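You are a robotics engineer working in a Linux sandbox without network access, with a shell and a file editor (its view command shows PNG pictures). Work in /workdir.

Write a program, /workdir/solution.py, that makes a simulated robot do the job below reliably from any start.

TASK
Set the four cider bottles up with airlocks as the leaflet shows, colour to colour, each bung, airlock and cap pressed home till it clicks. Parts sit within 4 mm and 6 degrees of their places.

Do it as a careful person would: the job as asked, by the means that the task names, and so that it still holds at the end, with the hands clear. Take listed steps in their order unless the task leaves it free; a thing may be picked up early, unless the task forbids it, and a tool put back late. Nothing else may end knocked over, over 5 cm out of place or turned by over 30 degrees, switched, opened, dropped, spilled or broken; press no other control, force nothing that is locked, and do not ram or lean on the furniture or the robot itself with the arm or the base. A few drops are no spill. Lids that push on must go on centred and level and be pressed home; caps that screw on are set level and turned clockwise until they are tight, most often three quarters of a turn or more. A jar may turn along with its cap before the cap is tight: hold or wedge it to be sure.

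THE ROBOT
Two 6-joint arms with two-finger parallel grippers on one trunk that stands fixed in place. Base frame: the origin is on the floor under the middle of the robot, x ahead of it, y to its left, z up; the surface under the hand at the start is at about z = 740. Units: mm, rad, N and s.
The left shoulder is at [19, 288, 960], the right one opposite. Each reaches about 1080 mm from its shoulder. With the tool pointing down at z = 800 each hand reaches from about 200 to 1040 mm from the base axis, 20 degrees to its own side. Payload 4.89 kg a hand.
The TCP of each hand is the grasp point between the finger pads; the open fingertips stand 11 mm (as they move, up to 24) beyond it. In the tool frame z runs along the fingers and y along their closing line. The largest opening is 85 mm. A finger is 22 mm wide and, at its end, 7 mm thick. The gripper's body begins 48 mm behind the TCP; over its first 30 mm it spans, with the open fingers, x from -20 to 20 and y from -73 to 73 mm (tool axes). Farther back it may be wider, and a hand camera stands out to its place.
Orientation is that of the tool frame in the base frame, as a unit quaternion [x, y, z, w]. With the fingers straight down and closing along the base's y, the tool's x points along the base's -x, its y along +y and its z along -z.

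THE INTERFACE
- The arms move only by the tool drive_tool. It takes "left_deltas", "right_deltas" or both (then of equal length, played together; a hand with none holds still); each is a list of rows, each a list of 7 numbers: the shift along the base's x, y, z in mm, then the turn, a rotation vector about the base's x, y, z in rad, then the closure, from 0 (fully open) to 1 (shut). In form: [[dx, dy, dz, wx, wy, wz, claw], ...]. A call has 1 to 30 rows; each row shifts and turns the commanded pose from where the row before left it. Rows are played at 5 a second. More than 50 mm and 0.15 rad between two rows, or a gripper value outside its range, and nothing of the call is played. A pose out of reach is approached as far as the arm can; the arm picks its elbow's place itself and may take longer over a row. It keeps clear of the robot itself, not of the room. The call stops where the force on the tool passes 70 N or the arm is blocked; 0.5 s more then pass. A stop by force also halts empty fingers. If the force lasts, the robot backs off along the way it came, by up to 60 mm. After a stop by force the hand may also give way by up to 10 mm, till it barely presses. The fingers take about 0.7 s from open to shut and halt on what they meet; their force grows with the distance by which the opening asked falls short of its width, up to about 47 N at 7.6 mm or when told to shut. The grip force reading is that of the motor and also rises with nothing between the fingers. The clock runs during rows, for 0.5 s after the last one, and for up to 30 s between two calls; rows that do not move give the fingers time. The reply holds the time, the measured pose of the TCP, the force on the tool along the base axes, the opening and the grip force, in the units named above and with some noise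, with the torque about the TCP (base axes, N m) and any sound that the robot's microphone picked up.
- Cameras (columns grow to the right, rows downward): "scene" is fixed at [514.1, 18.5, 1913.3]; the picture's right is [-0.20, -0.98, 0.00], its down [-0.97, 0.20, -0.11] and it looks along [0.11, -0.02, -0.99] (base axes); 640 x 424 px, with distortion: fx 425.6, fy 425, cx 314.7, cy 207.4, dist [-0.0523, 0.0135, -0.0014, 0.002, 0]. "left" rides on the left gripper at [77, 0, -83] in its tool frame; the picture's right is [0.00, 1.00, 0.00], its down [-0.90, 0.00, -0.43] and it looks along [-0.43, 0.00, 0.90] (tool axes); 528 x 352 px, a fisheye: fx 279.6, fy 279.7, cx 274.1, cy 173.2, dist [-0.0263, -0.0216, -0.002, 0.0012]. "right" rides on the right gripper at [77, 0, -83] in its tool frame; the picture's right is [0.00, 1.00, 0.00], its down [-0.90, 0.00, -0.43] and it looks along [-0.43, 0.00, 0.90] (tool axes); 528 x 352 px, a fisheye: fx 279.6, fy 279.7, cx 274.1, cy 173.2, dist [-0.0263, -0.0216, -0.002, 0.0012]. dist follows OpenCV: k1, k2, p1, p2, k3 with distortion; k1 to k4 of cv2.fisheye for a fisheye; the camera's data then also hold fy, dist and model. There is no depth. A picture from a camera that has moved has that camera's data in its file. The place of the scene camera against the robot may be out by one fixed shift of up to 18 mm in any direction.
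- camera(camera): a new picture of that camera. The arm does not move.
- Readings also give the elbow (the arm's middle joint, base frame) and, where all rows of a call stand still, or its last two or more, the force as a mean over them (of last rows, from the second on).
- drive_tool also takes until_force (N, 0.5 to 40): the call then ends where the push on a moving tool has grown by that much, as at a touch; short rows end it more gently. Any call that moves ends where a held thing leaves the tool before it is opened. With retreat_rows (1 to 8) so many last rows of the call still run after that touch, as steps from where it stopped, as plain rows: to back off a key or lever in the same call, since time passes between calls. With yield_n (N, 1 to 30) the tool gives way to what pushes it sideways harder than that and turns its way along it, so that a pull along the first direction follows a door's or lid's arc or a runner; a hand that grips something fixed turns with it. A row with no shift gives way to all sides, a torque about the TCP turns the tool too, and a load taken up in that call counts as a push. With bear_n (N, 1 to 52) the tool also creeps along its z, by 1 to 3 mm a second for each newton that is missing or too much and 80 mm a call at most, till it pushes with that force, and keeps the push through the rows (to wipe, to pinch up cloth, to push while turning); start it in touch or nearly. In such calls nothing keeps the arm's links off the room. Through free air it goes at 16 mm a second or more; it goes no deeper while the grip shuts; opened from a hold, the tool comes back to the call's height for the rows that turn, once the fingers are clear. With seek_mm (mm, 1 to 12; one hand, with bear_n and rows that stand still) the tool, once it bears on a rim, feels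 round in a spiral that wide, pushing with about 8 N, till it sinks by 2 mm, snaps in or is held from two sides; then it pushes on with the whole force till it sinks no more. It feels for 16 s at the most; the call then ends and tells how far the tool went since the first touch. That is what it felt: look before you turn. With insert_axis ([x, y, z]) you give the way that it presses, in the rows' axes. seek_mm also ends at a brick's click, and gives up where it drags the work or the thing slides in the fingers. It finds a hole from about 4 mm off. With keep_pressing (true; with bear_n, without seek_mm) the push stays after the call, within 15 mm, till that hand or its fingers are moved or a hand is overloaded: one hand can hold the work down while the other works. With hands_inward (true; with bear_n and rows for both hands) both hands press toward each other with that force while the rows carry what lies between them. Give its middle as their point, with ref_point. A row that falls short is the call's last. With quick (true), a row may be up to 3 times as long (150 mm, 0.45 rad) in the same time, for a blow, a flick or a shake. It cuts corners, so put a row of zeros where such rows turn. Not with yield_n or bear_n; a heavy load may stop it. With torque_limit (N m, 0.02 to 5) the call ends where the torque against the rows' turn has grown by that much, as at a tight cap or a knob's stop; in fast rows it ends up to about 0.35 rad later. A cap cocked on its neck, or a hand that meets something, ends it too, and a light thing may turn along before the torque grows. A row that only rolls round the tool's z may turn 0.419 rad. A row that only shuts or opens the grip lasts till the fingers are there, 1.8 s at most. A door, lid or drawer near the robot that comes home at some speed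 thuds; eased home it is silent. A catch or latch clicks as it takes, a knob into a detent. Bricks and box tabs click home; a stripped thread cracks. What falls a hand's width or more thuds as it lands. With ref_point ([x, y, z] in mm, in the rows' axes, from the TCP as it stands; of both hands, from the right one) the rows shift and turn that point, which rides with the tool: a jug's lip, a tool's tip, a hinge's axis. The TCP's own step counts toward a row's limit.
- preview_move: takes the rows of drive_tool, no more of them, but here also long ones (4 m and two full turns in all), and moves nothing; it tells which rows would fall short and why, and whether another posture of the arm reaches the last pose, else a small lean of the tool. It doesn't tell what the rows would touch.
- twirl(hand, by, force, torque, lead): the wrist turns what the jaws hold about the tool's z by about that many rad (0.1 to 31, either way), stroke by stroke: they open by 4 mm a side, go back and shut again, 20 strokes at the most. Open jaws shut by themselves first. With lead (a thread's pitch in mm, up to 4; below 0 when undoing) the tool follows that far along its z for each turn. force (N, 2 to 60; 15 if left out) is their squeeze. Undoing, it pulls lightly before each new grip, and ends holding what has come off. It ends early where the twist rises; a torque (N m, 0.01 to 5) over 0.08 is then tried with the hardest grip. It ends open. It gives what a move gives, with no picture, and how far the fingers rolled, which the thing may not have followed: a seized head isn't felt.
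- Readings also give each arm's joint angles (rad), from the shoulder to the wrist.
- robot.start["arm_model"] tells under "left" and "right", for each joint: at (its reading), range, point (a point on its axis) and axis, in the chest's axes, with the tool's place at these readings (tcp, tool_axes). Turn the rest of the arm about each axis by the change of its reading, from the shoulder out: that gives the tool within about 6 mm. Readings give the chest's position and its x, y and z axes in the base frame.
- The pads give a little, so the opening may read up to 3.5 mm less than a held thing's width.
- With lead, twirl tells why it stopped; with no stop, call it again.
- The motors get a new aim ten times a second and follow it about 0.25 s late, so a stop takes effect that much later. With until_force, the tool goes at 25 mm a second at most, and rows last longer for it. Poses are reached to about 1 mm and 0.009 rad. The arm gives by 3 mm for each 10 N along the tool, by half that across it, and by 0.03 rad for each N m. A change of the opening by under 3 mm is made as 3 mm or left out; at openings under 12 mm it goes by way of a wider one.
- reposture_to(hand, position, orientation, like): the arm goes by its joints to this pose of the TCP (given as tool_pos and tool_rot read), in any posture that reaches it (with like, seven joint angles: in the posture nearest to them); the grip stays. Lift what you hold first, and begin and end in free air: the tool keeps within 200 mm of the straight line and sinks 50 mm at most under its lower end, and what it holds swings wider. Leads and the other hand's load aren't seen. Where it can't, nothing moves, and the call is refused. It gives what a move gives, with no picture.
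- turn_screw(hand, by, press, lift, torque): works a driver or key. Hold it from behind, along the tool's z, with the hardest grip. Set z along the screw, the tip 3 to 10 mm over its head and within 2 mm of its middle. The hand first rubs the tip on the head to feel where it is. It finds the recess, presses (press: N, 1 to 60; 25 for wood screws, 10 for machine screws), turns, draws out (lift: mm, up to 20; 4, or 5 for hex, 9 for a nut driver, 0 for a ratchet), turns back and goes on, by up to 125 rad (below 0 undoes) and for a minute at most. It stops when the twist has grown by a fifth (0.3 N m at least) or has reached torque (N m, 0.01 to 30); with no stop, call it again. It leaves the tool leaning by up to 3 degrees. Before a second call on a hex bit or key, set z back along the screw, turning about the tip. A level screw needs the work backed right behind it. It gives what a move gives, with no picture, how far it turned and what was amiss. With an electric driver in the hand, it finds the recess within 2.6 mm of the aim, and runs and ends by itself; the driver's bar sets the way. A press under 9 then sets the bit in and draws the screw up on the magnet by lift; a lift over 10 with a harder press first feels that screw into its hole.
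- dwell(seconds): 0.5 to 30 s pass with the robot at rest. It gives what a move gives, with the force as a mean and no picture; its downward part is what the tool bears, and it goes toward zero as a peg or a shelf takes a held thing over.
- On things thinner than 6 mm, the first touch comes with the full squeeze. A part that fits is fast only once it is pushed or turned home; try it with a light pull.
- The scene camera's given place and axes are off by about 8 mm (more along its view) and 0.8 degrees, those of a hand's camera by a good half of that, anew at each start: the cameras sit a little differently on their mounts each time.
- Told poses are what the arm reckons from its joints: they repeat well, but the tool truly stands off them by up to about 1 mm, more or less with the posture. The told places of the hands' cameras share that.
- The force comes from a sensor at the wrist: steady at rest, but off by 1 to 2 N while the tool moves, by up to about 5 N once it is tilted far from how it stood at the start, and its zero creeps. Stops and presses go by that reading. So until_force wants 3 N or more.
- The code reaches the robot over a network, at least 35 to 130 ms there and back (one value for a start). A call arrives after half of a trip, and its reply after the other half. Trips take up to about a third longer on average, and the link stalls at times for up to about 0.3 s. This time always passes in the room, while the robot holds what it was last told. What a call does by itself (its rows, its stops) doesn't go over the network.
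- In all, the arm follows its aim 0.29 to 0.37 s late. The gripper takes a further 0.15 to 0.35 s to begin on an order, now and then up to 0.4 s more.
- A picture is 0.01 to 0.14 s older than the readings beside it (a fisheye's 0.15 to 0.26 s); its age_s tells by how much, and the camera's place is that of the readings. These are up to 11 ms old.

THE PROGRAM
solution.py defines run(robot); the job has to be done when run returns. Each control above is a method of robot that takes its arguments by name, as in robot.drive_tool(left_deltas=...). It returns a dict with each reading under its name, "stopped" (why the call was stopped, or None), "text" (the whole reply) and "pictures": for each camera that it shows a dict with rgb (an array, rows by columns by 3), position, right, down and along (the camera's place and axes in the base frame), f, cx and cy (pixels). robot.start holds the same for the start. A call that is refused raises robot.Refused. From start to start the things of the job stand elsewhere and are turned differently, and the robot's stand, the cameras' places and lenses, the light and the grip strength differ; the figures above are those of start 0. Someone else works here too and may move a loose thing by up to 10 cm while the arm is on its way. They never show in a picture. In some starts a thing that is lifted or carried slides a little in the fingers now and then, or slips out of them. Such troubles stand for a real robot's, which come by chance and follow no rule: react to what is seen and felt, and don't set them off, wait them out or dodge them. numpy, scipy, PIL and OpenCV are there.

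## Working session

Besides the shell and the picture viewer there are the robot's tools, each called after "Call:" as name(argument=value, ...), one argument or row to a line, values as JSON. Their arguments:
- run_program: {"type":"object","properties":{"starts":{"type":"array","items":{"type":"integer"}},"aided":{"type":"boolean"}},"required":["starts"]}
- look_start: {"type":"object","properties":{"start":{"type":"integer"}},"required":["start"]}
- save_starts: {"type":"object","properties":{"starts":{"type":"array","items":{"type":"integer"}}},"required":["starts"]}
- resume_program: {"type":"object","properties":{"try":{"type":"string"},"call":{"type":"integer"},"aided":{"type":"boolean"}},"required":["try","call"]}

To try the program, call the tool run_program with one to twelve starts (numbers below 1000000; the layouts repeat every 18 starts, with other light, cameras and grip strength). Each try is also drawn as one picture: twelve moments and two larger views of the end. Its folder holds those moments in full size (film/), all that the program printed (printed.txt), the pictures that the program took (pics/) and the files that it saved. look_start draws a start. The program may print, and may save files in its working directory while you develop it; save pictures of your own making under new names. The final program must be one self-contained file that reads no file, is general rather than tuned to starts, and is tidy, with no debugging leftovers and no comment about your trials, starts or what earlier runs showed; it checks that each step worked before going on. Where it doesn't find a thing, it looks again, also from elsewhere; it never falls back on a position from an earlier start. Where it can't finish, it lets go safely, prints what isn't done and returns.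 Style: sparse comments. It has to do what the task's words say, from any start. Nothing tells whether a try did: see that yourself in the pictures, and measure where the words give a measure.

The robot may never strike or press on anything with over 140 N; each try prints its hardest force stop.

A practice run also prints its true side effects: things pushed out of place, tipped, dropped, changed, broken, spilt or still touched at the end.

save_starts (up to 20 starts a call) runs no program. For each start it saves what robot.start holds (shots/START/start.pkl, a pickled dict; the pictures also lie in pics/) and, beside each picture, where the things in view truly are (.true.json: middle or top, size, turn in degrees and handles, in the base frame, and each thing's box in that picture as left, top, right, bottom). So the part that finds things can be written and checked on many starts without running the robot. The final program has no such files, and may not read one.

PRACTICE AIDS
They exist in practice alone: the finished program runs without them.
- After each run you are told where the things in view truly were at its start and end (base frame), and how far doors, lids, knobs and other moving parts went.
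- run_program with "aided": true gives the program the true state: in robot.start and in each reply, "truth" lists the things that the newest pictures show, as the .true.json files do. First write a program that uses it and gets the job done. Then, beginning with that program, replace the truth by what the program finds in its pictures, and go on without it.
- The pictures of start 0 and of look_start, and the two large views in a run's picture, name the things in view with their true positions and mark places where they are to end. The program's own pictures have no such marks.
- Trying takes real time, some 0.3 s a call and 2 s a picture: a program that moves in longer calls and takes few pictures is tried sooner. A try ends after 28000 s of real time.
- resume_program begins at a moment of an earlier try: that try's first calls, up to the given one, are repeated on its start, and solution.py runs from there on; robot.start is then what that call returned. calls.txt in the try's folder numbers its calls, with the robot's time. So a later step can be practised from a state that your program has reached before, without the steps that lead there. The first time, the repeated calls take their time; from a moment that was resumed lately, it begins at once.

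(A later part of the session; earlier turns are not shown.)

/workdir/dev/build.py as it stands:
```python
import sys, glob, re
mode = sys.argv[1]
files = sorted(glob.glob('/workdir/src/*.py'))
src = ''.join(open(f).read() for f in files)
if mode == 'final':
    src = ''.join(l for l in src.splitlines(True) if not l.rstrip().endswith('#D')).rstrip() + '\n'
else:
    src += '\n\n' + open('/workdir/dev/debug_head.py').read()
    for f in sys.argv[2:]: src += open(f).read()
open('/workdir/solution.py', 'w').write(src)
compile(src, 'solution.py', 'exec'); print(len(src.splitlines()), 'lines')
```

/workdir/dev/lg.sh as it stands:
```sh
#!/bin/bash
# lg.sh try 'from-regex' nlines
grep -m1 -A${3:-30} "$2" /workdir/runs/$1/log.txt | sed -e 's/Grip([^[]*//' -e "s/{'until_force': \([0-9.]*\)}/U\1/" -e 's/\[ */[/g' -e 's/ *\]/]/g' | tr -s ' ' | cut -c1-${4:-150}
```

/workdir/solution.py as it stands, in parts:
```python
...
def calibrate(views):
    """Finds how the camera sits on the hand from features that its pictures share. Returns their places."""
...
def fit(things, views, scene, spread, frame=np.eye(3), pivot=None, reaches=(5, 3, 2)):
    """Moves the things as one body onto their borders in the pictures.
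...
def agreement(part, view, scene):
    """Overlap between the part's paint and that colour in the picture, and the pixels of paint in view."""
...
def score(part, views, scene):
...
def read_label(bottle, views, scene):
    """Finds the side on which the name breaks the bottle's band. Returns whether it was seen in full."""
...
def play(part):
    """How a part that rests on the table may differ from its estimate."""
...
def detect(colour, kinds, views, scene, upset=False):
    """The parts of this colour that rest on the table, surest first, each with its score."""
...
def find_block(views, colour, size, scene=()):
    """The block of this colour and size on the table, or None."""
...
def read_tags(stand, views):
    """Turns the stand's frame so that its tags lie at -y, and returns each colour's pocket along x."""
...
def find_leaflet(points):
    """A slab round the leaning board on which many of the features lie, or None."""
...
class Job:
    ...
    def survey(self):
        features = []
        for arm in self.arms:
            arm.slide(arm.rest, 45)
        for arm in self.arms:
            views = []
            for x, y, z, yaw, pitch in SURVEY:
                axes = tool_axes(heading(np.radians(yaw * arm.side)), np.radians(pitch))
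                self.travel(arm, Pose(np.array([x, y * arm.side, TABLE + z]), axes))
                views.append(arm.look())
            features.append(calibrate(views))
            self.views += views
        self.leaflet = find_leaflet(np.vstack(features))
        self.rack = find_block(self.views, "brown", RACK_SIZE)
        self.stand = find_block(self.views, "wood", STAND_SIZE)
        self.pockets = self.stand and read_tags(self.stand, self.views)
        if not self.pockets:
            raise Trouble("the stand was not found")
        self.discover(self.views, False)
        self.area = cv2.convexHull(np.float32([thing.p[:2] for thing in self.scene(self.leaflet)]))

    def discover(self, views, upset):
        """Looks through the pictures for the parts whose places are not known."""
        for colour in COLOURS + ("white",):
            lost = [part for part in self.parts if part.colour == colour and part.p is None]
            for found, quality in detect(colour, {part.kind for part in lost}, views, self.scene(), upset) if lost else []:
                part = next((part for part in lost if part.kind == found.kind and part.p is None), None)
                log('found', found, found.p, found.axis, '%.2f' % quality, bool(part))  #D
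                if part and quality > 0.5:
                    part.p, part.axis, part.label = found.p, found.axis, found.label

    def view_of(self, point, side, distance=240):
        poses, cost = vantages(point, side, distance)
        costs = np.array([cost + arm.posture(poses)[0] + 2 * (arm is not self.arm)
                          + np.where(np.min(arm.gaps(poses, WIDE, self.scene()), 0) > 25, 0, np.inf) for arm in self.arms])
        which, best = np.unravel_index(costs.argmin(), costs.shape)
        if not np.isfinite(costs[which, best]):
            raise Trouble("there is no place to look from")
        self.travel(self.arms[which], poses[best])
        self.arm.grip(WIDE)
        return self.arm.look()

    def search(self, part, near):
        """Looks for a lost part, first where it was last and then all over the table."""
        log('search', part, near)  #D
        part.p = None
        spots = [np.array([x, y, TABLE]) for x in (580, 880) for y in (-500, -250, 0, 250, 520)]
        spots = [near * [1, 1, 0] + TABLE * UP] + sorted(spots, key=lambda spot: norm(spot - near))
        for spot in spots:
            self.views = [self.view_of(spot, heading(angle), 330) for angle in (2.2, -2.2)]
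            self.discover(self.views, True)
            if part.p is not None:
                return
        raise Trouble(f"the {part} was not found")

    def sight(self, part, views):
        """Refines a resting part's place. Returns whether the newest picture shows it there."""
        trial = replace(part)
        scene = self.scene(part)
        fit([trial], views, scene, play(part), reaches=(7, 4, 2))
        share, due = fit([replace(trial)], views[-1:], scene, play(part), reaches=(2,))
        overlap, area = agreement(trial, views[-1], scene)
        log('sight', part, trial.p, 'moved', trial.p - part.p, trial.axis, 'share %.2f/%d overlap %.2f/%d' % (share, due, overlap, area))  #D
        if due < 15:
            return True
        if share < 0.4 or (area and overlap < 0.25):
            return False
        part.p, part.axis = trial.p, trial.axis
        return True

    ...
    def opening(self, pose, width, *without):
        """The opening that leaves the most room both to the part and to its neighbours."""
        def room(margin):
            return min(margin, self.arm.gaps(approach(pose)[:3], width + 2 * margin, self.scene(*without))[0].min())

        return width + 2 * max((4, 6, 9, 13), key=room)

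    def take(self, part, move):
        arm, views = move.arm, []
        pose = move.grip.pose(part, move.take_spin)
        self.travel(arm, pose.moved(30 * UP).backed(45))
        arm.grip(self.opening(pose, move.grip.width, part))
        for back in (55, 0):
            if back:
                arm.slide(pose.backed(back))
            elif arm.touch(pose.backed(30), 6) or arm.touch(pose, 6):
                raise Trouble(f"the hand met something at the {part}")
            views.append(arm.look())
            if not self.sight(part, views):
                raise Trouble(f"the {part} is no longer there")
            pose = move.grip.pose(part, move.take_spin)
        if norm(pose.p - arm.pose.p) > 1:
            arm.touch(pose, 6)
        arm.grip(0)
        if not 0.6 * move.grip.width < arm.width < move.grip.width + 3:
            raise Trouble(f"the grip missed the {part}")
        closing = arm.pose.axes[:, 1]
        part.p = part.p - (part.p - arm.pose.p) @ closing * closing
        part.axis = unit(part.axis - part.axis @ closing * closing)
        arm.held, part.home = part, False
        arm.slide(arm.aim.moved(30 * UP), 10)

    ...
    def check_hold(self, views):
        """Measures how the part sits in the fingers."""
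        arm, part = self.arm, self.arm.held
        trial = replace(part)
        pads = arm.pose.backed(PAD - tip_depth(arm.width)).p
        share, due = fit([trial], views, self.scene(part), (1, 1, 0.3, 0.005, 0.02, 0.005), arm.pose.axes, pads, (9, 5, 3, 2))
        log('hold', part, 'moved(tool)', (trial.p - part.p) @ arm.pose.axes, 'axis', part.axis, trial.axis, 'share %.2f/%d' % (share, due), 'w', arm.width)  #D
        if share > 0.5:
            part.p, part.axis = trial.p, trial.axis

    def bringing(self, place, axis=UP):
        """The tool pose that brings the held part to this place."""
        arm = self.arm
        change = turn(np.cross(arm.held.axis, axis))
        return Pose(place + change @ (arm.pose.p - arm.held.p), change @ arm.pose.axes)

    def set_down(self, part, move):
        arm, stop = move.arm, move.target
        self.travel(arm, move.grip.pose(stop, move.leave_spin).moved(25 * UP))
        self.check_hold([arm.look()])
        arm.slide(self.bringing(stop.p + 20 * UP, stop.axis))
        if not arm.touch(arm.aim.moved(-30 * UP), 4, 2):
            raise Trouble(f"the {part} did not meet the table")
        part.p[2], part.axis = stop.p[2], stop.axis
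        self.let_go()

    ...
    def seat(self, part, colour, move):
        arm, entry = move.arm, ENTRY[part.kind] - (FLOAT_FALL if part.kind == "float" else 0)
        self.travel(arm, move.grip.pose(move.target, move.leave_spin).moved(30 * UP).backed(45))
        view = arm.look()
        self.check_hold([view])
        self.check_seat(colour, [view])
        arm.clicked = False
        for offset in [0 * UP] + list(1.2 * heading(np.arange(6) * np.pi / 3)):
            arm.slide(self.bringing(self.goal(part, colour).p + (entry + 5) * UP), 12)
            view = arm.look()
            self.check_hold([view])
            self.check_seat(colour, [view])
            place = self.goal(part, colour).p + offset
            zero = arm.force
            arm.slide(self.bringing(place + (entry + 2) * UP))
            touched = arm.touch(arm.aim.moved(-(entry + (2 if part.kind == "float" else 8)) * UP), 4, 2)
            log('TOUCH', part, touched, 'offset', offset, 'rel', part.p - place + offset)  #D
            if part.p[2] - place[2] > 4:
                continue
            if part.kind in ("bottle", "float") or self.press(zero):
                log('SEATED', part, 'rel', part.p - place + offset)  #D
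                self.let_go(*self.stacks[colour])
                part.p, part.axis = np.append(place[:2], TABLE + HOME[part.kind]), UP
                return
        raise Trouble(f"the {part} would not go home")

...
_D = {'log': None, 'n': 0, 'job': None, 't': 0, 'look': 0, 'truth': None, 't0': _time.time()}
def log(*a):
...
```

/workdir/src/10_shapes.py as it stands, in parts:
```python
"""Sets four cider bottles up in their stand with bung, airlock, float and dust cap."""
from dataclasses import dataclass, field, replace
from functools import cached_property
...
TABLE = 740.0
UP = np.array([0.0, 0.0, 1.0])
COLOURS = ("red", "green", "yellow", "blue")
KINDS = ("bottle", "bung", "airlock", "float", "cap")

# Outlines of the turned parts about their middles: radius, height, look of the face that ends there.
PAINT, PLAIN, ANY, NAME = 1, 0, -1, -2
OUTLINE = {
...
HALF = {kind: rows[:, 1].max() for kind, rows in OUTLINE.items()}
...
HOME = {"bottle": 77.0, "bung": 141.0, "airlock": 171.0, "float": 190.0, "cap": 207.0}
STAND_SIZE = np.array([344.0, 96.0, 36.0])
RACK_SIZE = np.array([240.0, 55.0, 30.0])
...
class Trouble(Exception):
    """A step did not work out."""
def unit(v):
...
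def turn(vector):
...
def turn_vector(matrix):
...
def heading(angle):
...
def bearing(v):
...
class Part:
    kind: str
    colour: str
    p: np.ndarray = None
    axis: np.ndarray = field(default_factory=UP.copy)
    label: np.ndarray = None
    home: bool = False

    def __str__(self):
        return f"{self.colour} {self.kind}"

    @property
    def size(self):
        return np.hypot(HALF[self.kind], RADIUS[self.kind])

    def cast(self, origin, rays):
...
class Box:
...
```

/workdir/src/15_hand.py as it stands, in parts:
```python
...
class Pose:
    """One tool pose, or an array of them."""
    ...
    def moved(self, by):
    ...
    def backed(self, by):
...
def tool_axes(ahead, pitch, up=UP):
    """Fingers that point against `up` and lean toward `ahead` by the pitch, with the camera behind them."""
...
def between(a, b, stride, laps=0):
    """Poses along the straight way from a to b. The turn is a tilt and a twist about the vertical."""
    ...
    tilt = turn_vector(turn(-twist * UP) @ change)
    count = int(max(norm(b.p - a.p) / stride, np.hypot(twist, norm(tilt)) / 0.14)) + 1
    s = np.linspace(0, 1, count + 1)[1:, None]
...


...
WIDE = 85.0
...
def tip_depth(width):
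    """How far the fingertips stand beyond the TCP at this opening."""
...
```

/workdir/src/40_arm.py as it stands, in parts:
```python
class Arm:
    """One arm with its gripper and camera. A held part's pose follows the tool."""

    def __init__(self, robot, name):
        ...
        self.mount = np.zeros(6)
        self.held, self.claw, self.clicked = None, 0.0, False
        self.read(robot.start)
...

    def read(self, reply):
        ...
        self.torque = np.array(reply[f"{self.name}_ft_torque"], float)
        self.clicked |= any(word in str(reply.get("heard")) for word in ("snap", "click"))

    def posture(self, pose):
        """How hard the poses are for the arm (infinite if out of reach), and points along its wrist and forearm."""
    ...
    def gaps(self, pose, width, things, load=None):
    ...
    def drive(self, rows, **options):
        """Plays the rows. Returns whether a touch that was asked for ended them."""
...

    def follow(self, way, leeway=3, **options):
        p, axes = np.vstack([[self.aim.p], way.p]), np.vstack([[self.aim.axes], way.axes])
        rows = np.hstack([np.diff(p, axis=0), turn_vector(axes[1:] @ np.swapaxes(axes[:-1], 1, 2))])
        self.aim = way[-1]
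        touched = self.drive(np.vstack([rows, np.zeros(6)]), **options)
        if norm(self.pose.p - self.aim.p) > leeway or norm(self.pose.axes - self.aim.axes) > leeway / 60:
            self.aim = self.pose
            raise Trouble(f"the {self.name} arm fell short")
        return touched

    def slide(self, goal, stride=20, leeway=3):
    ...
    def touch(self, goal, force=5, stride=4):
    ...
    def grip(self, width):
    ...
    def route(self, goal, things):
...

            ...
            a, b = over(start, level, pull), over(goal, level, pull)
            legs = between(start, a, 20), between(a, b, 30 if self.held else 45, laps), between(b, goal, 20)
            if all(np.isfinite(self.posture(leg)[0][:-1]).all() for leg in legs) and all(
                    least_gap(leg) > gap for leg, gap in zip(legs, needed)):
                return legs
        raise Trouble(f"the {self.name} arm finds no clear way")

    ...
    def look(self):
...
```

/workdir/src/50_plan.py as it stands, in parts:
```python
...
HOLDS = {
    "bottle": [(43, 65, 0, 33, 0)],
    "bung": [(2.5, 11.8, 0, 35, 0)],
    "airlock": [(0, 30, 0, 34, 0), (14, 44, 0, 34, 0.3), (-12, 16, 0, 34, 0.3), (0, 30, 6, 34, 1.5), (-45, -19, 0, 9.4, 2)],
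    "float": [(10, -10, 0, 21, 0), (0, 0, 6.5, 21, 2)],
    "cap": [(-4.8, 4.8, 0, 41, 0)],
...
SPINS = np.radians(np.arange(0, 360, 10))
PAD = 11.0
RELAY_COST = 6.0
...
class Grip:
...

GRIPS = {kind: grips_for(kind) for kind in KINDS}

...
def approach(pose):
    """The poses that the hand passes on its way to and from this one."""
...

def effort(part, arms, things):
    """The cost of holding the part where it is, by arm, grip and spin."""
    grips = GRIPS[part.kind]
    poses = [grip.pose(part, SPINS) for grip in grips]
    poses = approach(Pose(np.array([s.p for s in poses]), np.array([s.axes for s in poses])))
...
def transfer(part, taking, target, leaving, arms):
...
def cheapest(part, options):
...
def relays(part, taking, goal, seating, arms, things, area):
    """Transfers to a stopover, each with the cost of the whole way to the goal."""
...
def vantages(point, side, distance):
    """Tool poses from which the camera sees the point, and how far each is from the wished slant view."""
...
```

```bash
cd /workdir && python - <<'E'
s=open('src/40_arm.py').read()
s=s.replace('''        self.aim = way[-1]
        touched = self.drive(np.vstack([rows, np.zeros(6)]), **options)
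        if norm(self.pose.p - self.aim.p) > leeway or norm(self.pose.axes - self.aim.axes) > leeway / 60:
            self.aim = self.pose
            raise Trouble(f"the {self.name} arm fell short")
        return touched
''','''        rows = np.diff(np.round(rows.cumsum(0) / GRAIN), axis=0, prepend=0) * GRAIN
        self.aim = way[-1]
        touched = self.drive(np.vstack([rows, np.zeros(6)]), **options)
        off, askew = self.pose.p - self.aim.p, turn_vector(self.pose.axes @ self.aim.axes.T)
        if norm(off) > leeway or norm(askew) > leeway / 80:
            self.aim = self.pose
            raise Trouble(f"the {self.name} arm fell short")
        if norm(off) < 3:
            self.aim = Pose(self.aim.p + 0.2 * off, turn(0.2 * askew) @ self.aim.axes)
        return touched
''').replace("leeway=3","leeway=4")
s=s.replace("class Arm:",'''# The robot rounds each row to these steps.
GRAIN = np.array([0.1, 0.1, 0.1, 0.001, 0.001, 0.001])


class Arm:''')
s=s.replace('''            legs = between(start, a, 20), between(a, b, 30 if self.held else 45, laps), between(b, goal, 20)
''','''            legs = between(start, a, 10), between(a, b, 12, laps), between(b, goal, 10)
''').replace('''                return legs
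''','''                return between(start, a, 25), between(a, b, 42, laps), between(b, goal, 20)
''')
s=s.replace("self.held, self.claw, self.clicked = None, 0.0, False","self.held, self.claw, self.clicks = None, 0.0, 0").replace("self.clicked |= any","self.clicks += any")
open('src/40_arm.py','w').write(s)
s=open('src/15_hand.py').read()
s=s.replace("count = int(max(norm(b.p - a.p) / stride, np.hypot(twist, norm(tilt)) / 0.14)) + 1","count = int(max(norm(b.p - a.p), 300 * np.hypot(twist, norm(tilt))) / stride) + 1")
open('src/15_hand.py','w').write(s)
s=open('src/10_shapes.py').read()
s=s.replace("    home: bool = False\n","    home: bool = False\n    clicked: bool = False\n")
open('src/10_shapes.py','w').write(s)
s=open('src/50_plan.py').read()
s=s.replace('''def effort(part, arms, things):
    """The cost of holding the part where it is, by arm, grip and spin."""
    grips = GRIPS[part.kind]
''','''def effort(part, arms, things, grips=None):
    """The cost of holding the part where it is, by arm, grip and spin."""
    grips = grips or GRIPS[part.kind]
''')
s=s.replace('''GRIPS = {kind: grips_for''','''def pushes_for(kind):
    """Ways to set the lowest edges of both fingertips on the part's top."""
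    pitches = np.radians([0, 15, -15, 30, -30, 45, -45])
    return [Grip(pitch, HALF[kind] + PAD * (c + s), PAD * (s - c), 22, 4 * s)
            for pitch, c, s in zip(pitches, np.cos(pitches), np.abs(np.sin(pitches)))]


GRIPS = {kind: grips_for''')
open('src/50_plan.py','w').write(s)
E
cat > src/60_job.py <<'E'
# Where the left hand surveys from: x, y, height over the table, heading and pitch. The right hand mirrors it.
SURVEY = [(560, 450, 280, 0, 0), (850, 420, 280, 0, 0), (850, 130, 280, 0, 0), (560, 130, 280, 0, 0),
          (740, 160, 220, 110, 15), (700, 180, 220, 55, 0), (720, 200, 210, 30, -20), (620, 260, 210, -30, 22),
          (700, 240, 220, -90, 0), (760, 220, 220, -150, -15)]


class Bench:
    """What is known about the table, and the looking that keeps it up to date."""

    def __init__(self, robot):
        self.arms = [Arm(robot, "left"), Arm(robot, "right")]
        self.arm = self.arms[0]
        self.parts = [Part(kind, "white" if kind == "float" else colour) for kind in KINDS for colour in COLOURS]
        self.stacks = {colour: [] for colour in COLOURS}
        self.stand = self.rack = self.leaflet = self.pockets = self.area = None
        self.last_seen, self.labels_read = {}, set()
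        _D['job'] = self  #D

    def scene(self, *without):
        known = [self.stand, self.rack, self.leaflet] + [part for part in self.parts if part.p is not None]
        return [thing for thing in known if thing and thing not in without]

    def goal(self, part, colour):
        """The part as it is to sit on this colour's stack."""
        stack = self.stacks[colour]
        below = self.stand.p + self.pockets[colour] * self.stand.axes[:, 0]
        if stack:
            below = stack[-1].p + HALF[stack[-1].kind] * stack[-1].axis
        label = -self.stand.axes[:, 1] if part.kind == "bottle" else None
        return replace(part, p=np.append(below[:2], TABLE + HOME[part.kind]), axis=UP, label=label, home=True)

    def travel(self, arm, pose):
        if arm is not self.arm:
            self.travel(self.arm, self.arm.rest)
            self.arm = arm
        idle = [Box(a.pose.p + 180 * UP, np.eye(3), np.array([120, 80, 200])) for a in self.arms if a is not arm]
        arm.travel(pose, self.scene(arm.held) + idle)

    def survey(self):
        features, views = [], []
        for arm in self.arms:
            arm.slide(arm.rest, 42)
        for arm in self.arms:
            for x, y, z, yaw, pitch in SURVEY:
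                axes = tool_axes(heading(np.radians(yaw * arm.side)), np.radians(pitch))
                self.travel(arm, Pose(np.array([x, y * arm.side, TABLE + z]), axes))
                views.append(arm.look())
            features.append(calibrate(views[-len(SURVEY):]))
        self.leaflet = find_leaflet(np.vstack(features))
        self.rack = find_block(views, "brown", RACK_SIZE)
        self.stand = find_block(views, "wood", STAND_SIZE)
        self.pockets = self.stand and read_tags(self.stand, views)
        if not self.pockets:
            raise Trouble("the stand was not found")
        self.discover(views, False)
        self.area = cv2.convexHull(np.float32([thing.p[:2] for thing in self.scene(self.leaflet)]))

    def discover(self, views, upset):
        """Looks through the pictures for the parts whose places are not known."""
        for colour in COLOURS + ("white",):
            lost = [part for part in self.parts if part.colour == colour and part.p is None]
            kinds = [kind for kind in KINDS if any(part.kind == kind for part in lost)]
            for found, quality in detect(colour, kinds, views, self.scene(), upset) if lost else []:
                part = next((part for part in lost if part.kind == found.kind and part.p is None), None)
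                log('found', found, found.p, found.axis, '%.2f' % quality, bool(part))  #D
                if part and quality > 0.5:
                    part.p, part.axis = found.p, found.axis
                    if part.kind == "bottle" and read_label(part, views, self.scene()):
                        self.labels_read.add(part)

    def view_of(self, point, side, distance=240):
        poses, cost = vantages(point, side, distance)
        costs = np.array([cost + arm.posture(poses)[0] + 2 * (arm is not self.arm)
                          + np.where(np.min(arm.gaps(poses, WIDE, self.scene()), 0) > 25, 0, np.inf) for arm in self.arms])
        which, best = np.unravel_index(costs.argmin(), costs.shape)
        if not np.isfinite(costs[which, best]):
            raise Trouble("there is no place to look from")
        self.travel(self.arms[which], poses[best])
        self.arm.grip(WIDE)
        return self.arm.look()

    def look_at_label(self, bottle):
        views = []
        while len(views) < 3 and bottle not in self.labels_read:
            views.append(self.view_of(bottle.p, turn(0.6 * (len(views) == 2) * UP) @ bottle.label))
            self.sight(bottle, views)
            if read_label(bottle, views, self.scene()):
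                self.labels_read.add(bottle)
            log('label', bottle, '%.1f' % np.degrees(bearing(bottle.label) + np.pi / 2), bottle in self.labels_read)  #D

    def forget(self, part):
        if part.p is not None:
            self.last_seen[part], part.p = part.p, None
        self.labels_read.discard(part)

    def find_on_seat(self, part, colour):
        goal, scene = self.goal(part, colour), self.scene()
        views = [self.view_of(goal.p, heading(angle), 200) for angle in (2.4, -2.4)]
        trials = [replace(goal, p=goal.p + share * ENTRY[part.kind] * UP, label=None) for share in (0, 0.5, 1)]
        shares = [fit([t], views, scene, (3, 3, 3, 0.02, 0.02, 1e-4), reaches=(8, 4, 2))[0] for t in trials]
        marks = np.sqrt([share * score(t, views, scene) for t, share in zip(trials, shares)])
        log('on seat?', part, marks, [t.p - goal.p for t in trials])  #D
        if marks.max() > 0.55:
            part.p, part.axis = trials[marks.argmax()].p, trials[marks.argmax()].axis

    def search(self, part, colour):
        """Looks for a lost part, first where it was last and then all over the table."""
        near = self.last_seen.get(part, self.stand.p)
        log('search', part, near)  #D
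        if norm(near - self.goal(part, colour).p) < 100:
            self.find_on_seat(part, colour)
        spots = [np.array([x, y, TABLE]) for x in (580, 880) for y in (-500, -250, 0, 250, 520)]
        for spot in [np.append(near[:2], TABLE)] + sorted(spots, key=lambda spot: norm(spot - near)):
            if part.p is None:
                self.discover([self.view_of(spot, heading(angle), 330) for angle in (2.0, -2.0)], True)
        if part.p is None:
            raise Trouble(f"the {part} was not found")

    def sight(self, part, views):
        """Refines a resting part's place, and makes sure that the newest picture shows it there."""
        trial, scene = replace(part), self.scene(part)
        fit([trial], views, scene, play(part), reaches=(7, 4, 2))
        share, due = fit([replace(trial)], views[-1:], scene, play(part), reaches=(2,))
        overlap, area = agreement(trial, views[-1], scene)
        log('sight', part, trial.p, 'moved', trial.p - part.p, trial.axis, 'share %.2f/%d overlap %.2f/%d' % (share, due, overlap, area))  #D
        if due < 20:
            return
        if share < 0.35 or (area > 500 and overlap < 0.3):
            raise Trouble(f"the {part} is no longer there")
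        part.p, part.axis = trial.p, trial.axis


E
cat > src/70_work.py <<'E'
FLOAT_FALL = 11.5
ATTEMPTS = 8


class Job(Bench):
    def opening(self, pose, width, *without):
        """The opening that leaves the most room both to the part and to its neighbours."""
        def room(margin):
            return min(margin, self.arm.gaps(approach(pose)[:3], width + 2 * margin, self.scene(*without))[0].min())

        return width + 2 * max((4, 6, 9, 13), key=room)

    def take(self, part, move):
        arm, views = move.arm, []
        pose = move.grip.pose(part, move.take_spin)
        self.travel(arm, pose.moved(30 * UP).backed(45))
        arm.grip(self.opening(pose, move.grip.width, part))
        arm.slide(pose.backed(55))
        for _ in range(2):
            views.append(arm.look())
            self.sight(part, views)
            pose = move.grip.pose(part, move.take_spin)
            if len(views) == 1:
                arm.slide(pose.backed(48))
            if norm(pose.p - arm.pose.p) > 1 and arm.touch(pose, 6):
                raise Trouble(f"the hand met something at the {part}")
        arm.grip(0)
        if not 0.6 * move.grip.width < arm.width < move.grip.width + 3:
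            raise Trouble(f"the grip missed the {part}")
        closing = arm.pose.axes[:, 1]
        part.p = part.p - (part.p - arm.pose.p) @ closing * closing
        part.axis = unit(part.axis - part.axis @ closing * closing)
        arm.held = part
        arm.slide(arm.aim.moved(30 * UP), 10)

    def let_go(self, *without):
        arm = self.arm
        part, arm.held = arm.held, None
        arm.slide(arm.pose, leeway=10)
        arm.grip(self.opening(arm.pose, max(arm.width, HOLDS[part.kind][0][3]), part, *without))
        arm.slide(arm.aim.backed(55), 12, 10)

    def check_hold(self, views):
        """Measures how the part sits in the fingers."""
        arm, part = self.arm, self.arm.held
        trial = replace(part)
        pads = arm.pose.backed(PAD - tip_depth(arm.width)).p
        share, due = fit([trial], views, self.scene(part), (1, 1, 0.3, 0.005, 0.02, 0.005), arm.pose.axes, pads, (9, 5, 3, 2))
        log('hold', part, 'moved(tool)', (trial.p - part.p) @ arm.pose.axes, 'axis', part.axis, trial.axis, 'share %.2f/%d' % (share, due), 'w', arm.width)  #D
        if share > 0.5:
            part.p, part.axis = trial.p, trial.axis

    def check_seat(self, colour, views):
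        stack = self.stacks[colour]
        seat = stack[-1] if stack else self.stand
        trial = replace(seat)
        share, due = fit([trial], views, self.scene(seat), (2, 2, 0.01, 1e-4, 1e-4, 0.005), reaches=(6, 3, 2))
        log('seat', seat if stack else 'stand', trial.p, 'moved', trial.p - seat.p, 'share %.2f/%d' % (share, due))  #D
        if share > 0.4 and due > 25:
            vars(seat).update(vars(trial))

    def bringing(self, place, axis=UP):
        """The tool pose that brings the held part to this place."""
        arm = self.arm
        change = turn(np.cross(arm.held.axis, axis))
        return Pose(place + change @ (arm.pose.p - arm.held.p), change @ arm.pose.axes)

    def set_down(self, stop, grip, spin):
        arm, part = self.arm, self.arm.held
        self.travel(arm, grip.pose(stop, spin).moved(30 * UP))
        self.check_hold([arm.look()])
        arm.slide(self.bringing(stop.p + 28 * UP, stop.axis))
        if not arm.touch(arm.aim.moved(-45 * UP), 4, 2.5):
            raise Trouble(f"the {part} did not meet the table")
        part.p, part.axis = np.append(part.p[:2], stop.p[2]), stop.axis
        self.let_go()

    def press(self, part, zero, pushes):
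        """Pushes straight down, harder and harder, till the part clicks or the fingers slide."""
        arm = self.arm
        along, start = arm.pose.axes[:, 2], arm.pose.p[2]
        give = 0.15 * np.eye(3) + 0.15 * np.outer(along, along) + 0.22 * np.outer(UP, UP)
        for push in pushes:
            if arm.clicks or arm.pose.p[2] < start - 5:
                break
            arm.slide(arm.aim.moved(give @ (arm.force - zero - push * UP)), 3, 60)
        part.clicked = arm.clicks > 0

    def seat(self, part, colour, move):
        arm, entry = move.arm, ENTRY[part.kind]
        fall = FLOAT_FALL if part.kind == "float" else 0
        self.travel(arm, move.grip.pose(move.target, move.leave_spin).moved(30 * UP).backed(45))
        view = arm.look()
        self.check_hold([view])
        self.check_seat(colour, [view])
        arm.clicks = 0
        for offset in [0 * UP] + list(1.2 * heading(np.arange(6) * np.pi / 3)):
            arm.slide(self.bringing(self.goal(part, colour).p + (entry + 5) * UP), 12)
            view = arm.look()
            self.check_hold([view])
            self.check_seat(colour, [view])
            place = self.goal(part, colour).p
            zero = arm.force
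            arm.slide(self.bringing(place + offset + (entry + 2) * UP))
            bottom = arm.aim.p[2] - entry - (2 - fall if fall else 9)
            for force in (4, 7):
                touched = arm.touch(arm.aim.moved((bottom - arm.aim.p[2]) * UP), force, 2)
                log('TOUCH', part, touched, 'offset', offset, 'rel', part.p - place)  #D
                if part.p[2] - place[2] < fall + 4:
                    if part.kind in CLICKING:
                        self.press(part, zero, (12, 22, 30))
                    log('SEATED', part, 'rel', part.p - place, part.clicked)  #D
                    self.let_go(*self.stacks[colour])
                    part.p, part.axis = place, UP
                    return
            arm.slide(arm.aim.moved(-3 * UP), 3, 60)  #D
            arm.slide(arm.pose.moved((place[2] + entry + 3 - part.p[2]) * UP), 8, 10)
        raise Trouble(f"the {part} would not go home")

    def push_home(self, part, colour):
        """Presses a part that stands on its seat home with the fingertips."""
        pushes = pushes_for(part.kind)
        cost = effort(part, self.arms, self.scene(part, *self.stacks[colour]), pushes)
        cost += [[[push.cost + (arm is not self.arm)] for push in pushes] for arm in self.arms]
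        which, push, spin = np.unravel_index(cost.argmin(), cost.shape)
        if not np.isfinite(cost.min()):
            raise Trouble(f"no hand reaches the top of the {part}")
        arm, pose = self.arms[which], pushes[push].pose(part, SPINS[spin])
        self.travel(arm, pose.moved(30 * UP).backed(20))
        self.sight(part, [arm.look()])
        arm.grip(pushes[push].width)
        arm.slide(pushes[push].pose(part, SPINS[spin]).moved(12 * UP))
        zero, arm.clicks = arm.force, 0
        if arm.touch(arm.aim.moved(-22 * UP), 4, 2):
            self.press(part, zero, (15, 28, 38, 46, 53, 57))
        arm.slide(arm.pose.moved(30 * UP), 12)
        log('PUSHED', part, part.clicked)  #D
        if not part.clicked:
            raise Trouble(f"the {part} did not click")

    def plan(self, part, colour, doubts, coming=()):
        """The next transfer on the part's way home. With things to come in its way, it is one to a stopover."""
        goal, things = self.goal(part, colour), self.scene(part)
        goal.p[2] += FLOAT_FALL if part.kind == "float" else 0
        taking = effort(part, self.arms, things) + [[[doubts.count((a, g))] for g in GRIPS[part.kind]] for a in self.arms]
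        seating = effort(goal, self.arms, self.scene(part, *self.stacks[colour]))
        options = [] if coming else [transfer(part, taking, goal, seating, self.arms)]
        if coming or options[0].cost > RELAY_COST + 2 + taking.min() + seating.min():
            options += relays(part, taking, goal, seating, self.arms, things + list(coming), self.area)
        move = cheapest(part, options)
        log('PLAN', part, part.p, move.arm.name, move.grip, np.degrees([move.grip.pitch, move.take_spin, move.leave_spin]), move.target.p, '%.1f' % move.cost)  #D
        return move

    def carry_out(self, part, colour, move):
        """Makes the transfer. If it fails with the part in hand, the part goes back to where it was."""
        origin = replace(part)
        try:
            self.take(part, move)
            if move.target.home:
                self.seat(part, colour, move)
            else:
                self.set_down(move.target, move.grip, move.leave_spin)
        except Trouble:
            if self.arm.held:
                self.set_down(origin, move.grip, move.take_spin)
            raise

    def withdraw(self):
        """Frees the hand after a mishap."""
        arm = self.arm
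        with suppress(Trouble):
            if arm.held:
                arm.touch(arm.aim.moved((TABLE - arm.held.p[2]) * UP), 4)
                self.let_go()
            else:
                arm.grip(min(arm.width + 12, WIDE) if arm.claw == 1 else arm.width)
                arm.slide(arm.aim.backed(45), 12, 20)

    def sits(self, part, colour):
        goal = self.goal(part, colour)
        return norm(part.p - goal.p) < 5 and part.axis[2] > 0.98

    def faces_front(self, part):
        return part.label is None or -part.label @ self.stand.axes[:, 1] > np.cos(np.radians(3))

    def advance(self, part, colour, doubts):
        """Brings the part a step nearer to its place. Returns whether it is home."""
        if part.p is None:
            self.search(part, colour)
        if part.kind == "bottle":
            self.look_at_label(part)
        if not (self.sits(part, colour) and self.faces_front(part)):
            move = self.plan(part, colour, doubts)
            doubts.append((move.arm, move.grip))
            self.carry_out(part, colour, move)
            doubts.pop()
            if not move.target.home:
                return False
        if part.kind in CLICKING and not part.clicked:
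            self.push_home(part, colour)
        if part.kind == "bottle":
            self.labels_read.discard(part)
            self.look_at_label(part)
        else:
            self.sight(part, [self.arm.look()])
        return self.faces_front(part)

    def mishap(self, part, trouble):
        print(f"{trouble}; looking again")
        log('TROUBLE', trouble)  #D
        self.withdraw()
        self.forget(part)

    def install(self, kind, colour):
        part = min((p for p in self.parts if p.kind == kind and p.colour in (colour, "white") and not p.home),
                   key=lambda p: np.inf if p.p is None else norm(p.p - self.goal(p, colour).p))
        doubts = []
        for _ in range(ATTEMPTS):
            try:
                if self.advance(part, colour, doubts):
                    part.home = True
                    self.stacks[colour].append(part)
                    return
            except Trouble as trouble:
                self.mishap(part, trouble)
                _D['mishaps'] = _D.get('mishaps', 0) + 1  #D
                if _D['mishaps'] > 5: raise  #D

    def to_come(self, part):
        """The stacks as they will stand when it is this part's turn."""
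        return [self.goal(Part(kind, colour), colour) for kind in KINDS[:KINDS.index(part.kind) + 1] for colour in COLOURS]

    def bring_forward(self, parts):
        """Moves parts out from where the bottles would shut them in. Returns those that are still there."""
        remaining = []
        for part in parts:
            colour = part.colour if part.colour in COLOURS else COLOURS[1]
            try:
                move = self.plan(part, colour, [], self.to_come(part))
            except Trouble:
                remaining.append(part)
                continue
            try:
                self.carry_out(part, colour, move)
            except Trouble as trouble:
                self.mishap(part, trouble)
        return remaining

    def run(self):
        self.survey()
        fixtures = [thing for thing in self.scene() if isinstance(thing, Box)]
        shut_in = [part for part in self.parts if part.kind != "bottle" and part.p is not None
                   and effort(part, self.arms, fixtures + self.to_come(part)).min() > effort(part, self.arms, fixtures).min() + 3]
        for kind, colour in product(KINDS, COLOURS):
            if len(self.stacks[colour]) == KINDS.index(kind):
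                shut_in = self.bring_forward(shut_in) if kind == "bottle" else []
                self.install(kind, colour)
        self.travel(self.arm, self.arm.rest)


def run(robot):
    try:
        Job(robot).run()
    except Trouble as trouble:
        print(trouble)
    print({c[0]: len(s) for c, s in _D['job'].stacks.items()}, 'real %d s' % (_time.time() - _D['t0']))  #D
E
python - <<'E'
s=open('/workdir/src/10_shapes.py').read()
s=s.replace("from dataclasses","from contextlib import suppress\nfrom dataclasses").replace("STAND_SIZE =",'''# How far each part sinks into or over the one below it.
ENTRY = {"bottle": 24.0, "bung": 14.0, "airlock": 22.0, "float": 38.0, "cap": 10.0}
STAND_SIZE =''',1).replace('''"float", "cap")

''','''"float", "cap")
CLICKING = ("bung", "airlock", "cap")

''',1)
open('/workdir/src/10_shapes.py','w').write(s)
E
python dev/build.py dev; python -m pyflakes solution.py 2>/dev/null | head
```

```text
1426 lines
```

Call:
run_program(
  starts=[0,1,3,12],
)

```text
start 0: the program ran to its end; ended at 553 s after 345 calls; force stops 0; side effects: none; picture: runs/010_start0/film.png
truly, at the start (base frame, mm): bottle stand middle [805.0, 0.0, 758.0], turned -90.0 degrees; red label bottle middle [692.0, 251.0, 805.0], turned 142.0 degrees; white float middle [601.0, -17.0, 758.0], turned -101.0 degrees; green label bottle middle [707.0, 529.0, 805.0], turned -41.0 degrees; white float middle [567.0, 308.0, 758.0], turned 171.0 degrees; yellow label bottle middle [902.0, 245.0, 805.0], turned 31.0 degrees; white float middle [923.0, -78.0, 758.0], turned 22.0 degrees; blue label bottle middle [658.0, 51.0, 805.0], turned -92.0 degrees; white float middle [762.0, -342.0, 758.0], turned -23.0 degrees; red bung middle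 [757.0, 350.0, 753.0], turned -112.0 degrees; red airlock middle [706.0, -230.0, 757.0], turned 72.0 degrees; red dust cap middle [709.0, -31.0, 746.0], turned 98.0 degrees; green bung middle [669.0, 395.0, 753.0], turned 150.0 degrees; green airlock middle [612.0, -150.0, 757.0], turned 88.0 degrees; green dust cap middle [596.0, -388.0, 746.0], turned -29.0 degrees; yellow bung middle [709.0, 150.0, 753.0], turned 16.0 degrees
truly, at the end (base frame, mm): bottle stand middle [806.0, 0.0, 758.0], turned -90.0 degrees; red label bottle middle [806.0, 125.0, 817.0], turned -90.0 degrees; white float middle [601.0, -17.0, 758.0], turned -101.0 degrees; green label bottle middle [806.0, 41.0, 817.0], turned -91.0 degrees; white float middle [567.0, 308.0, 758.0], turned 171.0 degrees; yellow label bottle middle [805.0, -42.0, 817.0], turned -93.0 degrees; white float middle [923.0, -78.0, 758.0], turned 22.0 degrees; blue label bottle middle [806.0, -126.0, 817.0], turned -91.0 degrees; white float middle [762.0, -342.0, 758.0], turned -23.0 degrees; red bung middle [806.0, 125.0, 881.0], turned -131.0 degrees; red airlock middle [706.0, -230.0, 757.0], turned 72.0 degrees; red dust cap middle [709.0, -31.0, 746.0], turned 98.0 degrees; green bung middle [806.0, 41.0, 881.0], turned 123.0 degrees; green airlock middle [612.0, -150.0, 757.0], turned 88.0 degrees; green dust cap middle [596.0, -388.0, 746.0], turned -29.0 degrees; yellow bung middle [709.0, 150.0, 753.0], turned 16.0 degrees
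the left arm was stopped: stopped in row 5 (left hand): the held thing left the tool; the commanded pose is now the measured one; looking again
the left arm was stopped: stopped in row 6 (left hand): the held thing left the tool; the commanded pose is now the measured one; looking again
the left arm was stopped: stopped in row 6 (left hand): the held thing left the tool; the commanded pose is now the measured one; looking again
the left arm was stopped: stopped in row 6 (left hand): the held thing left the tool; the commanded pose is now the measured one; looking again
the left arm was stopped: stopped in row 6 (left hand): the held thing left the tool; the commanded pose is now the measured one; looking again
the green bung did not click; looking again
the green bung did not click
{'r': 2, 'g': 1, 'y': 1, 'b': 1} real 590 s

start 1: the program ran to its end; ended at 742 s after 471 calls; force stops 0; side effects: none; picture: runs/010_start1/film.png
truly, at the start (base frame, mm): bottle stand middle [861.0, -52.0, 758.0], turned 109.0 degrees; red label bottle middle [828.0, 392.0, 805.0], turned -60.0 degrees; white float middle [691.0, -159.0, 758.0], turned 34.0 degrees; green label bottle middle [1095.0, 234.0, 805.0], turned 29.0 degrees; white float middle [627.0, 111.0, 758.0], turned -162.0 degrees; yellow label bottle middle [945.0, 259.0, 805.0], turned -101.0 degrees; white float middle [644.0, -402.0, 758.0], turned -69.0 degrees; blue label bottle middle [818.0, 281.0, 805.0], turned -115.0 degrees; white float middle [641.0, 186.0, 758.0], turned -158.0 degrees; red bung middle [729.0, 416.0, 753.0], turned 111.0 degrees; red airlock middle [648.0, -526.0, 757.0], turned -19.0 degrees; red dust cap middle [650.0, 24.0, 746.0], turned 64.0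 degrees; green bung middle [659.0, 408.0, 753.0], turned -156.0 degrees; green airlock middle [731.0, -321.0, 757.0], turned -100.0 degrees; green dust cap middle [722.0, -430.0, 746.0], turned 155.0 degrees; yellow bung middle [735.0, 224.0, 753.0], turned -94.0 degrees
truly, at the end (base frame, mm): bottle stand middle [860.0, -52.0, 758.0], turned 109.0 degrees; red label bottle middle [901.0, -171.0, 817.0], turned 106.0 degrees; white float middle [691.0, -159.0, 758.0], turned 34.0 degrees; green label bottle middle [874.0, -92.0, 817.0], turned 85.0 degrees; white float middle [627.0, 111.0, 758.0], turned -162.0 degrees; yellow label bottle middle [945.0, 259.0, 805.0], turned -101.0 degrees; white float middle [644.0, -402.0, 758.0], turned -69.0 degrees; blue label bottle middle [818.0, 281.0, 805.0], turned -115.0 degrees; white float middle [641.0, 186.0, 758.0], turned -158.0 degrees; red bung middle [729.0, 416.0, 753.0], turned 111.0 degrees; red airlock middle [648.0, -526.0, 757.0], turned -19.0 degrees; red dust cap middle [650.0, 24.0, 746.0], turned 64.0 degrees; green bung middle [659.0, 408.0, 753.0], turned -156.0 degrees; green airlock middle [731.0, -321.0, 757.0], turned -100.0 degrees; green dust cap middle [722.0, -430.0, 746.0], turned 155.0 degrees; yellow bung middle [735.0, 224.0, 753.0], turned -94.0 degrees
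the left arm finds no clear way; looking again
the green bottle would not go home; looking again
the green bottle would not go home; looking again
the left arm finds no clear way; looking again
the green bottle is no longer there; looking again
the green bottle is no longer there; looking again
the green bottle is no longer there
{'r': 1, 'g': 0, 'y': 0, 'b': 0} real 747 s

start 3: the program ran to its end; ended at 1131 s after 689 calls; force stops 0; side effects: none; picture: runs/010_start3/film.png
truly, at the start (base frame, mm): bottle stand middle [705.0, 0.0, 758.0], turned -90.0 degrees; red label bottle middle [904.0, 345.0, 805.0], turned -137.0 degrees; white float middle [493.0, 217.0, 758.0], turned 28.0 degrees; green label bottle middle [624.0, 453.0, 805.0], turned 180.0 degrees; white float middle [462.0, 103.0, 758.0], turned 98.0 degrees; yellow label bottle middle [814.0, 101.0, 805.0], turned 104.0 degrees; white float middle [616.0, -33.0, 758.0], turned -171.0 degrees; blue label bottle middle [554.0, 58.0, 805.0], turned 134.0 degrees; white float middle [611.0, -73.0, 758.0], turned -173.0 degrees; red bung middle [514.0, 268.0, 753.0], turned -86.0 degrees; red airlock middle [564.0, -256.0, 757.0], turned 43.0 degrees; red dust cap middle [594.0, -171.0, 746.0], turned -33.0 degrees; green bung middle [550.0, 200.0, 753.0], turned 127.0 degrees; green airlock middle [655.0, -482.0, 779.0], turned -4.0 degrees; green dust cap middle [469.0, -183.0, 746.0], turned -132.0 degrees; yellow bung middle [550.0, 373.0, 753.0], turned -151.0 degrees
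truly, at the end (base frame, mm): bottle stand middle [705.0, 0.0, 758.0], turned -90.0 degrees; red label bottle middle [705.0, 127.0, 817.0], turned -90.0 degrees; white float middle [705.0, -127.0, 930.0], turned 5.0 degrees; green label bottle middle [705.0, 41.0, 817.0], turned -89.0 degrees; white float middle [705.0, -42.0, 930.0], turned 80.0 degrees; yellow label bottle middle [705.0, -43.0, 817.0], turned -89.0 degrees; white float middle [706.0, 127.0, 930.0], turned 172.0 degrees; blue label bottle middle [705.0, -126.0, 817.0], turned -89.0 degrees; white float middle [705.0, 41.0, 930.0], turned 176.0 degrees; red bung middle [705.0, 127.0, 881.0], turned -113.0 degrees; red airlock middle [705.0, 127.0, 911.0], turned -70.0 degrees; red dust cap middle [705.0, 127.0, 948.0], turned -24.0 degrees; green bung middle [705.0, 41.0, 881.0], turned 121.0 degrees; green airlock middle [705.0, 41.0, 911.0], turned 26.0 degrees; green dust cap middle [705.0, 41.0, 948.0], turned -102.0 degrees; yellow bung middle [705.0, -43.0, 881.0], turned 178.0 degrees
the red bung is no longer there; looking again
the hand met something at the red bung; looking again
the hand met something at the red bung; looking again
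the red bung is no longer there; looking again
the white float is no longer there; looking again
{'r': 5, 'g': 5, 'y': 5, 'b': 5} real 1198 s

start 12: the program ran to its end; ended at 801 s after 456 calls; force stops 0; side effects: none; picture: runs/010_start12/film.png
truly, at the start (base frame, mm): bottle stand middle [805.0, 100.0, 758.0], turned -90.0 degrees; red label bottle middle [563.0, 504.0, 805.0], turned 126.0 degrees; white float middle [611.0, 192.0, 758.0], turned 48.0 degrees; green label bottle middle [754.0, 467.0, 805.0], turned -107.0 degrees; white float middle [925.0, 126.0, 758.0], turned 99.0 degrees; yellow label bottle middle [885.0, 400.0, 805.0], turned -87.0 degrees; white float middle [690.0, 246.0, 758.0], turned 66.0 degrees; blue label bottle middle [762.0, 340.0, 805.0], turned -166.0 degrees; white float middle [657.0, -56.0, 758.0], turned -53.0 degrees; red bung middle [836.0, 491.0, 753.0], turned 12.0 degrees; red airlock middle [580.0, -118.0, 757.0], turned -103.0 degrees; red dust cap middle [891.0, 8.0, 746.0], turned -98.0 degrees; green bung middle [641.0, 45.0, 753.0], turned -6.0 degrees; green airlock middle [911.0, -234.0, 757.0], turned -111.0 degrees; green dust cap middle [721.0, -359.0, 746.0], turned -50.0 degrees; yellow bung middle [650.0, 433.0, 753.0], turned -83.0 degrees
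truly, at the end (base frame, mm): bottle stand middle [805.0, 100.0, 758.0], turned -90.0 degrees; red label bottle middle [806.0, 226.0, 817.0], turned -90.0 degrees; white float middle [611.0, 192.0, 758.0], turned 48.0 degrees; green label bottle middle [805.0, 142.0, 817.0], turned -89.0 degrees; white float middle [925.0, 126.0, 758.0], turned 99.0 degrees; yellow label bottle middle [806.0, 58.0, 817.0], turned -90.0 degrees; white float middle [690.0, 246.0, 758.0], turned 66.0 degrees; blue label bottle middle [805.0, -26.0, 817.0], turned -91.0 degrees; white float middle [657.0, -56.0, 758.0], turned -53.0 degrees; red bung middle [806.0, 226.0, 881.0], turned -7.0 degrees; red airlock middle [806.0, 226.0, 911.0], turned -150.0 degrees; red dust cap middle [681.0, 139.0, 746.0], turned -119.0 degrees; green bung middle [805.0, 142.0, 881.0], turned 3.0 degrees; green airlock middle [805.0, 142.0, 911.0], turned -160.0 degrees; green dust cap middle [721.0, -359.0, 746.0], turned -50.0 degrees; yellow bung middle [806.0, 58.0, 881.0], turned -114.0 degrees
no grip brings the blue airlock to its place; looking again
no grip brings the blue airlock to its place; looking again
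no grip brings the blue airlock to its place; looking again
no grip brings the blue airlock to its place; looking again
no grip brings the blue airlock to its place; looking again
no grip brings the blue airlock to its place; looking again
no grip brings the blue airlock to its place
{'r': 3, 'g': 3, 'y': 3, 'b': 2} real 870 s
```

```bash
cd /workdir; dev/lg.sh 010_start0 'PLAN green bung' 34 190; echo ....; grep -v '^   \.' runs/010_start0/log.txt | tail -9 | tr -s ' ' | cut -c1-200
```

```text
PLAN green bung [668.41 394.74 753.] left [0. 10. 340.] [805.04 41.88 881.] 0.1
 .224 t376 l n10 [668.3 394.8 852.7] e [-0.1 0.1 -0.5] 0.004 F [0.4 0.6 -0.6] T [-0.08 0.03 -0.01] w 85.3 
 .225 t377 l n2 [668.4 394.5 852.8] e [-0. -0.2 -0.4] 0.003 F [0.3 0.7 -0.5] T [-0.11 0. -0.01] w 85.3 
 .226 t378 l n1 [668.4 394.5 852.9] e [-0. -0.2 -0.2] 0.002 F [0.4 0.7 -0.6] T [-0.1 0.03 -0.02] w 60.5 
 .227 t380 l n2 [668.7 394.5 833.5] e [0.3 -0.2 0.3] 0.003 F [-0.1 1.5 -1.] T [-0.19 -0.03 0.] w 60.5 
 .228 look left
sight green bung [667.74 395.26 753.] moved [-0.67 0.52 0.] [-0. 0. 1.] share 0.81/86 overlap 0.96/2295
 .229 t381 l n2 [667.6 395.9 825.8] e [-0.1 0.6 -0.4] 0.004 F [-0.3 0.8 -0.7] T [-0.1 -0.07 -0.01] w 60.5 
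 .230 t384 l n13 [668.2 395.2 777.9] e [0.5 -0.1 -0.3] 0.003 F [-0.3 0.5 -0.3] T [-0.06 -0.05 -0.01] w 60.5 U6 
 .231 look left
sight green bung [667.69 395.39 753.] moved [-0.05 0.12 0.] [-0. 0. 1.] share 0.84/117 overlap 0.96/4148
 .232 t387 l n1 [668.3 395.5 778.8] e [0.5 0.3 0.6] 0.002 F [-0.1 0.6 -0.4] T [-0.06 -0.03 -0.01] w 26.7 
 .233 t388 l n5 [667.6 395.2 808.4] e [-0.2 -0. 0.2] 0.002 F [-0.2 0.3 -0.9] T [-0.03 -0.05 -0.04] w 26.7 
 .234 t390 l n3 [632.2 396.7 808.1] e [-0.6 0. -0.1] 0.002 F [0.2 0.5 -0.5] T [-0.05 0. -0.01] w 26.7 
 .235 t393 l n11 [773.3 57.1 981.5] e [-0.5 -0.6 0.3] 0.006 F [-0.3 1.1 -0.8] T [-0.16 -0.05 -0.02] w 26.7 
 .236 t394 l n3 [805. 42. 981.3] e [-0. 0.1 0.1] 0.006 F [-0.4 1. -0.9] T [-0.11 -0.05 -0.03] w 26.7 
 .237 look left
hold green bung moved(tool) [0.04 0.81 0.1] axis [0. 0. 1.] [0.02 -0. 1.] share 0.32/63 w 26.7
seat green bottle [804.54 41.25 817.] moved [-0.5 -0.63 -0.] share 0.00/17
 .238 t397 l n6 [805.4 42.1 925.5] e [-0.2 0.4 -0.3] 0.002 F [0.2 0.9 -0.4] T [-0.11 0.02 -0.02] w 34.3 
 .239 look left
hold green bung moved(tool) [-0.84 -0.01 -0.09] axis [-0. 0. 1.] [-0.01 0. 1.] share 0.85/74 w 34.3
seat green bottle [804.64 40.76 817.] moved [-0.4 -1.12 -0.] share 0.47/45
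 .240 t398 l n2 [804.3 40.9 922.3] e [-0.3 0.1 -0.4] 0.002 F [0. 0.7 -1.2] T [-0.09 -0.02 -0.03] w 34.3 
 .241 t401 l n13 [804.5 41. 907.2] e [-0. 0.2 7.6] 0.002 F [-0.9 0.7 -0.1] T [-0.06 -0.17 -0.03] w 34.3 U4 stopped in row 10 (left hand): the force on the tool changed by as much as was aske
TOUCH green bung True offset [0. 0. 0.] rel [-0.13 0.19 0.49]
 .242 t402 l n4 [804.8 40.8 907.1] e [0.5 -0.2 6.] 0.007 F [-1.7 1.8 10.1] T [-0.02 -0.02 -0.02] w 34.3 
 .243 t404 l n3 [804.9 40.9 907.] e [0.9 -0.2 11.9] 0.010 F [-2.1 1.7 20.2] T [0.03 0.03 -0.03] w 34.3 
 .244 t405 l n3 [804.9 40.8 906.8] e [1.2 -0.4 16.6] 0.014 F [-3.7 2.7 28.8] T [0.01 0.04 -0.03] w 34.3 
SEATED green bung rel [0.62 -0.07 0.09] False
 .245 t406 l n2 [804.8 40.7 906.2] e [-0.1 -0.1 -0.6] 0.006 F [-0.7 2. -1.8] T [0.06 -0.1 -0.02] w 34.3 snap
 .246 t407 l n1 [804.8 40.7 907.3] e [-0.1 -0.1 0.6] 0.009 F [-0.6 1.2 -0.8] T [-0.15 -0.09 -0.02] w 60.5 
 .247 t409 l n6 [805.1 40.5 961.9] e [0.5 -0.3 0.2] 0.009 F [0.1 1. -0.8] T [-0.13 -0.01 -0.03] w 60.5 
 .248 t410 l n2 [804.5 40.7 967.8] e [-0.1 -0.1 0.1] 0.007 F [0. 0.9 -1.3] T [-0.12 -0.03 -0.02] w 60.5 
 .249 t412 l n2 [804.5 40.7 967.9] e [-0.1 -0.1 0.2] 0.007 F [-0.3 1.1 -1.3] T [-0.14 -0.05 -0.02] w 60.5 
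....
search green bung [805.44 41.61 880.14]
on seat? green bung [0.85 0.84 0.85] [array([ 1.51, 0.54, -1.21]), array([ 1.49, 0.54, -1.16]), array([ 1.44, 0.52, -1.11])]
sight green bung [806.03 41.86 879.89] moved [-0.05 0.58 0. ] [0. 0. 1.] share 0.83/72 overlap 0.95/2103
TROUBLE the left arm was stopped: stopped in row 6 (left hand): the held thing left the tool; the commanded pose is now the measured one
search green bung [806.03 41.86 879.89]
on seat? green bung [0.84 0.85 0.86] [array([ 1.54, 0.64, -0.83]), array([ 1.52, 0.65, -0.79]), array([ 1.48, 0.63, -0.75])]
sight green bung [806.12 41.64 880.25] moved [-0. 0.25 0. ] [0. 0. 1.] share 0.82/72 overlap 0.93/2118
PUSHED green bung False
TROUBLE the green bung did not click
```

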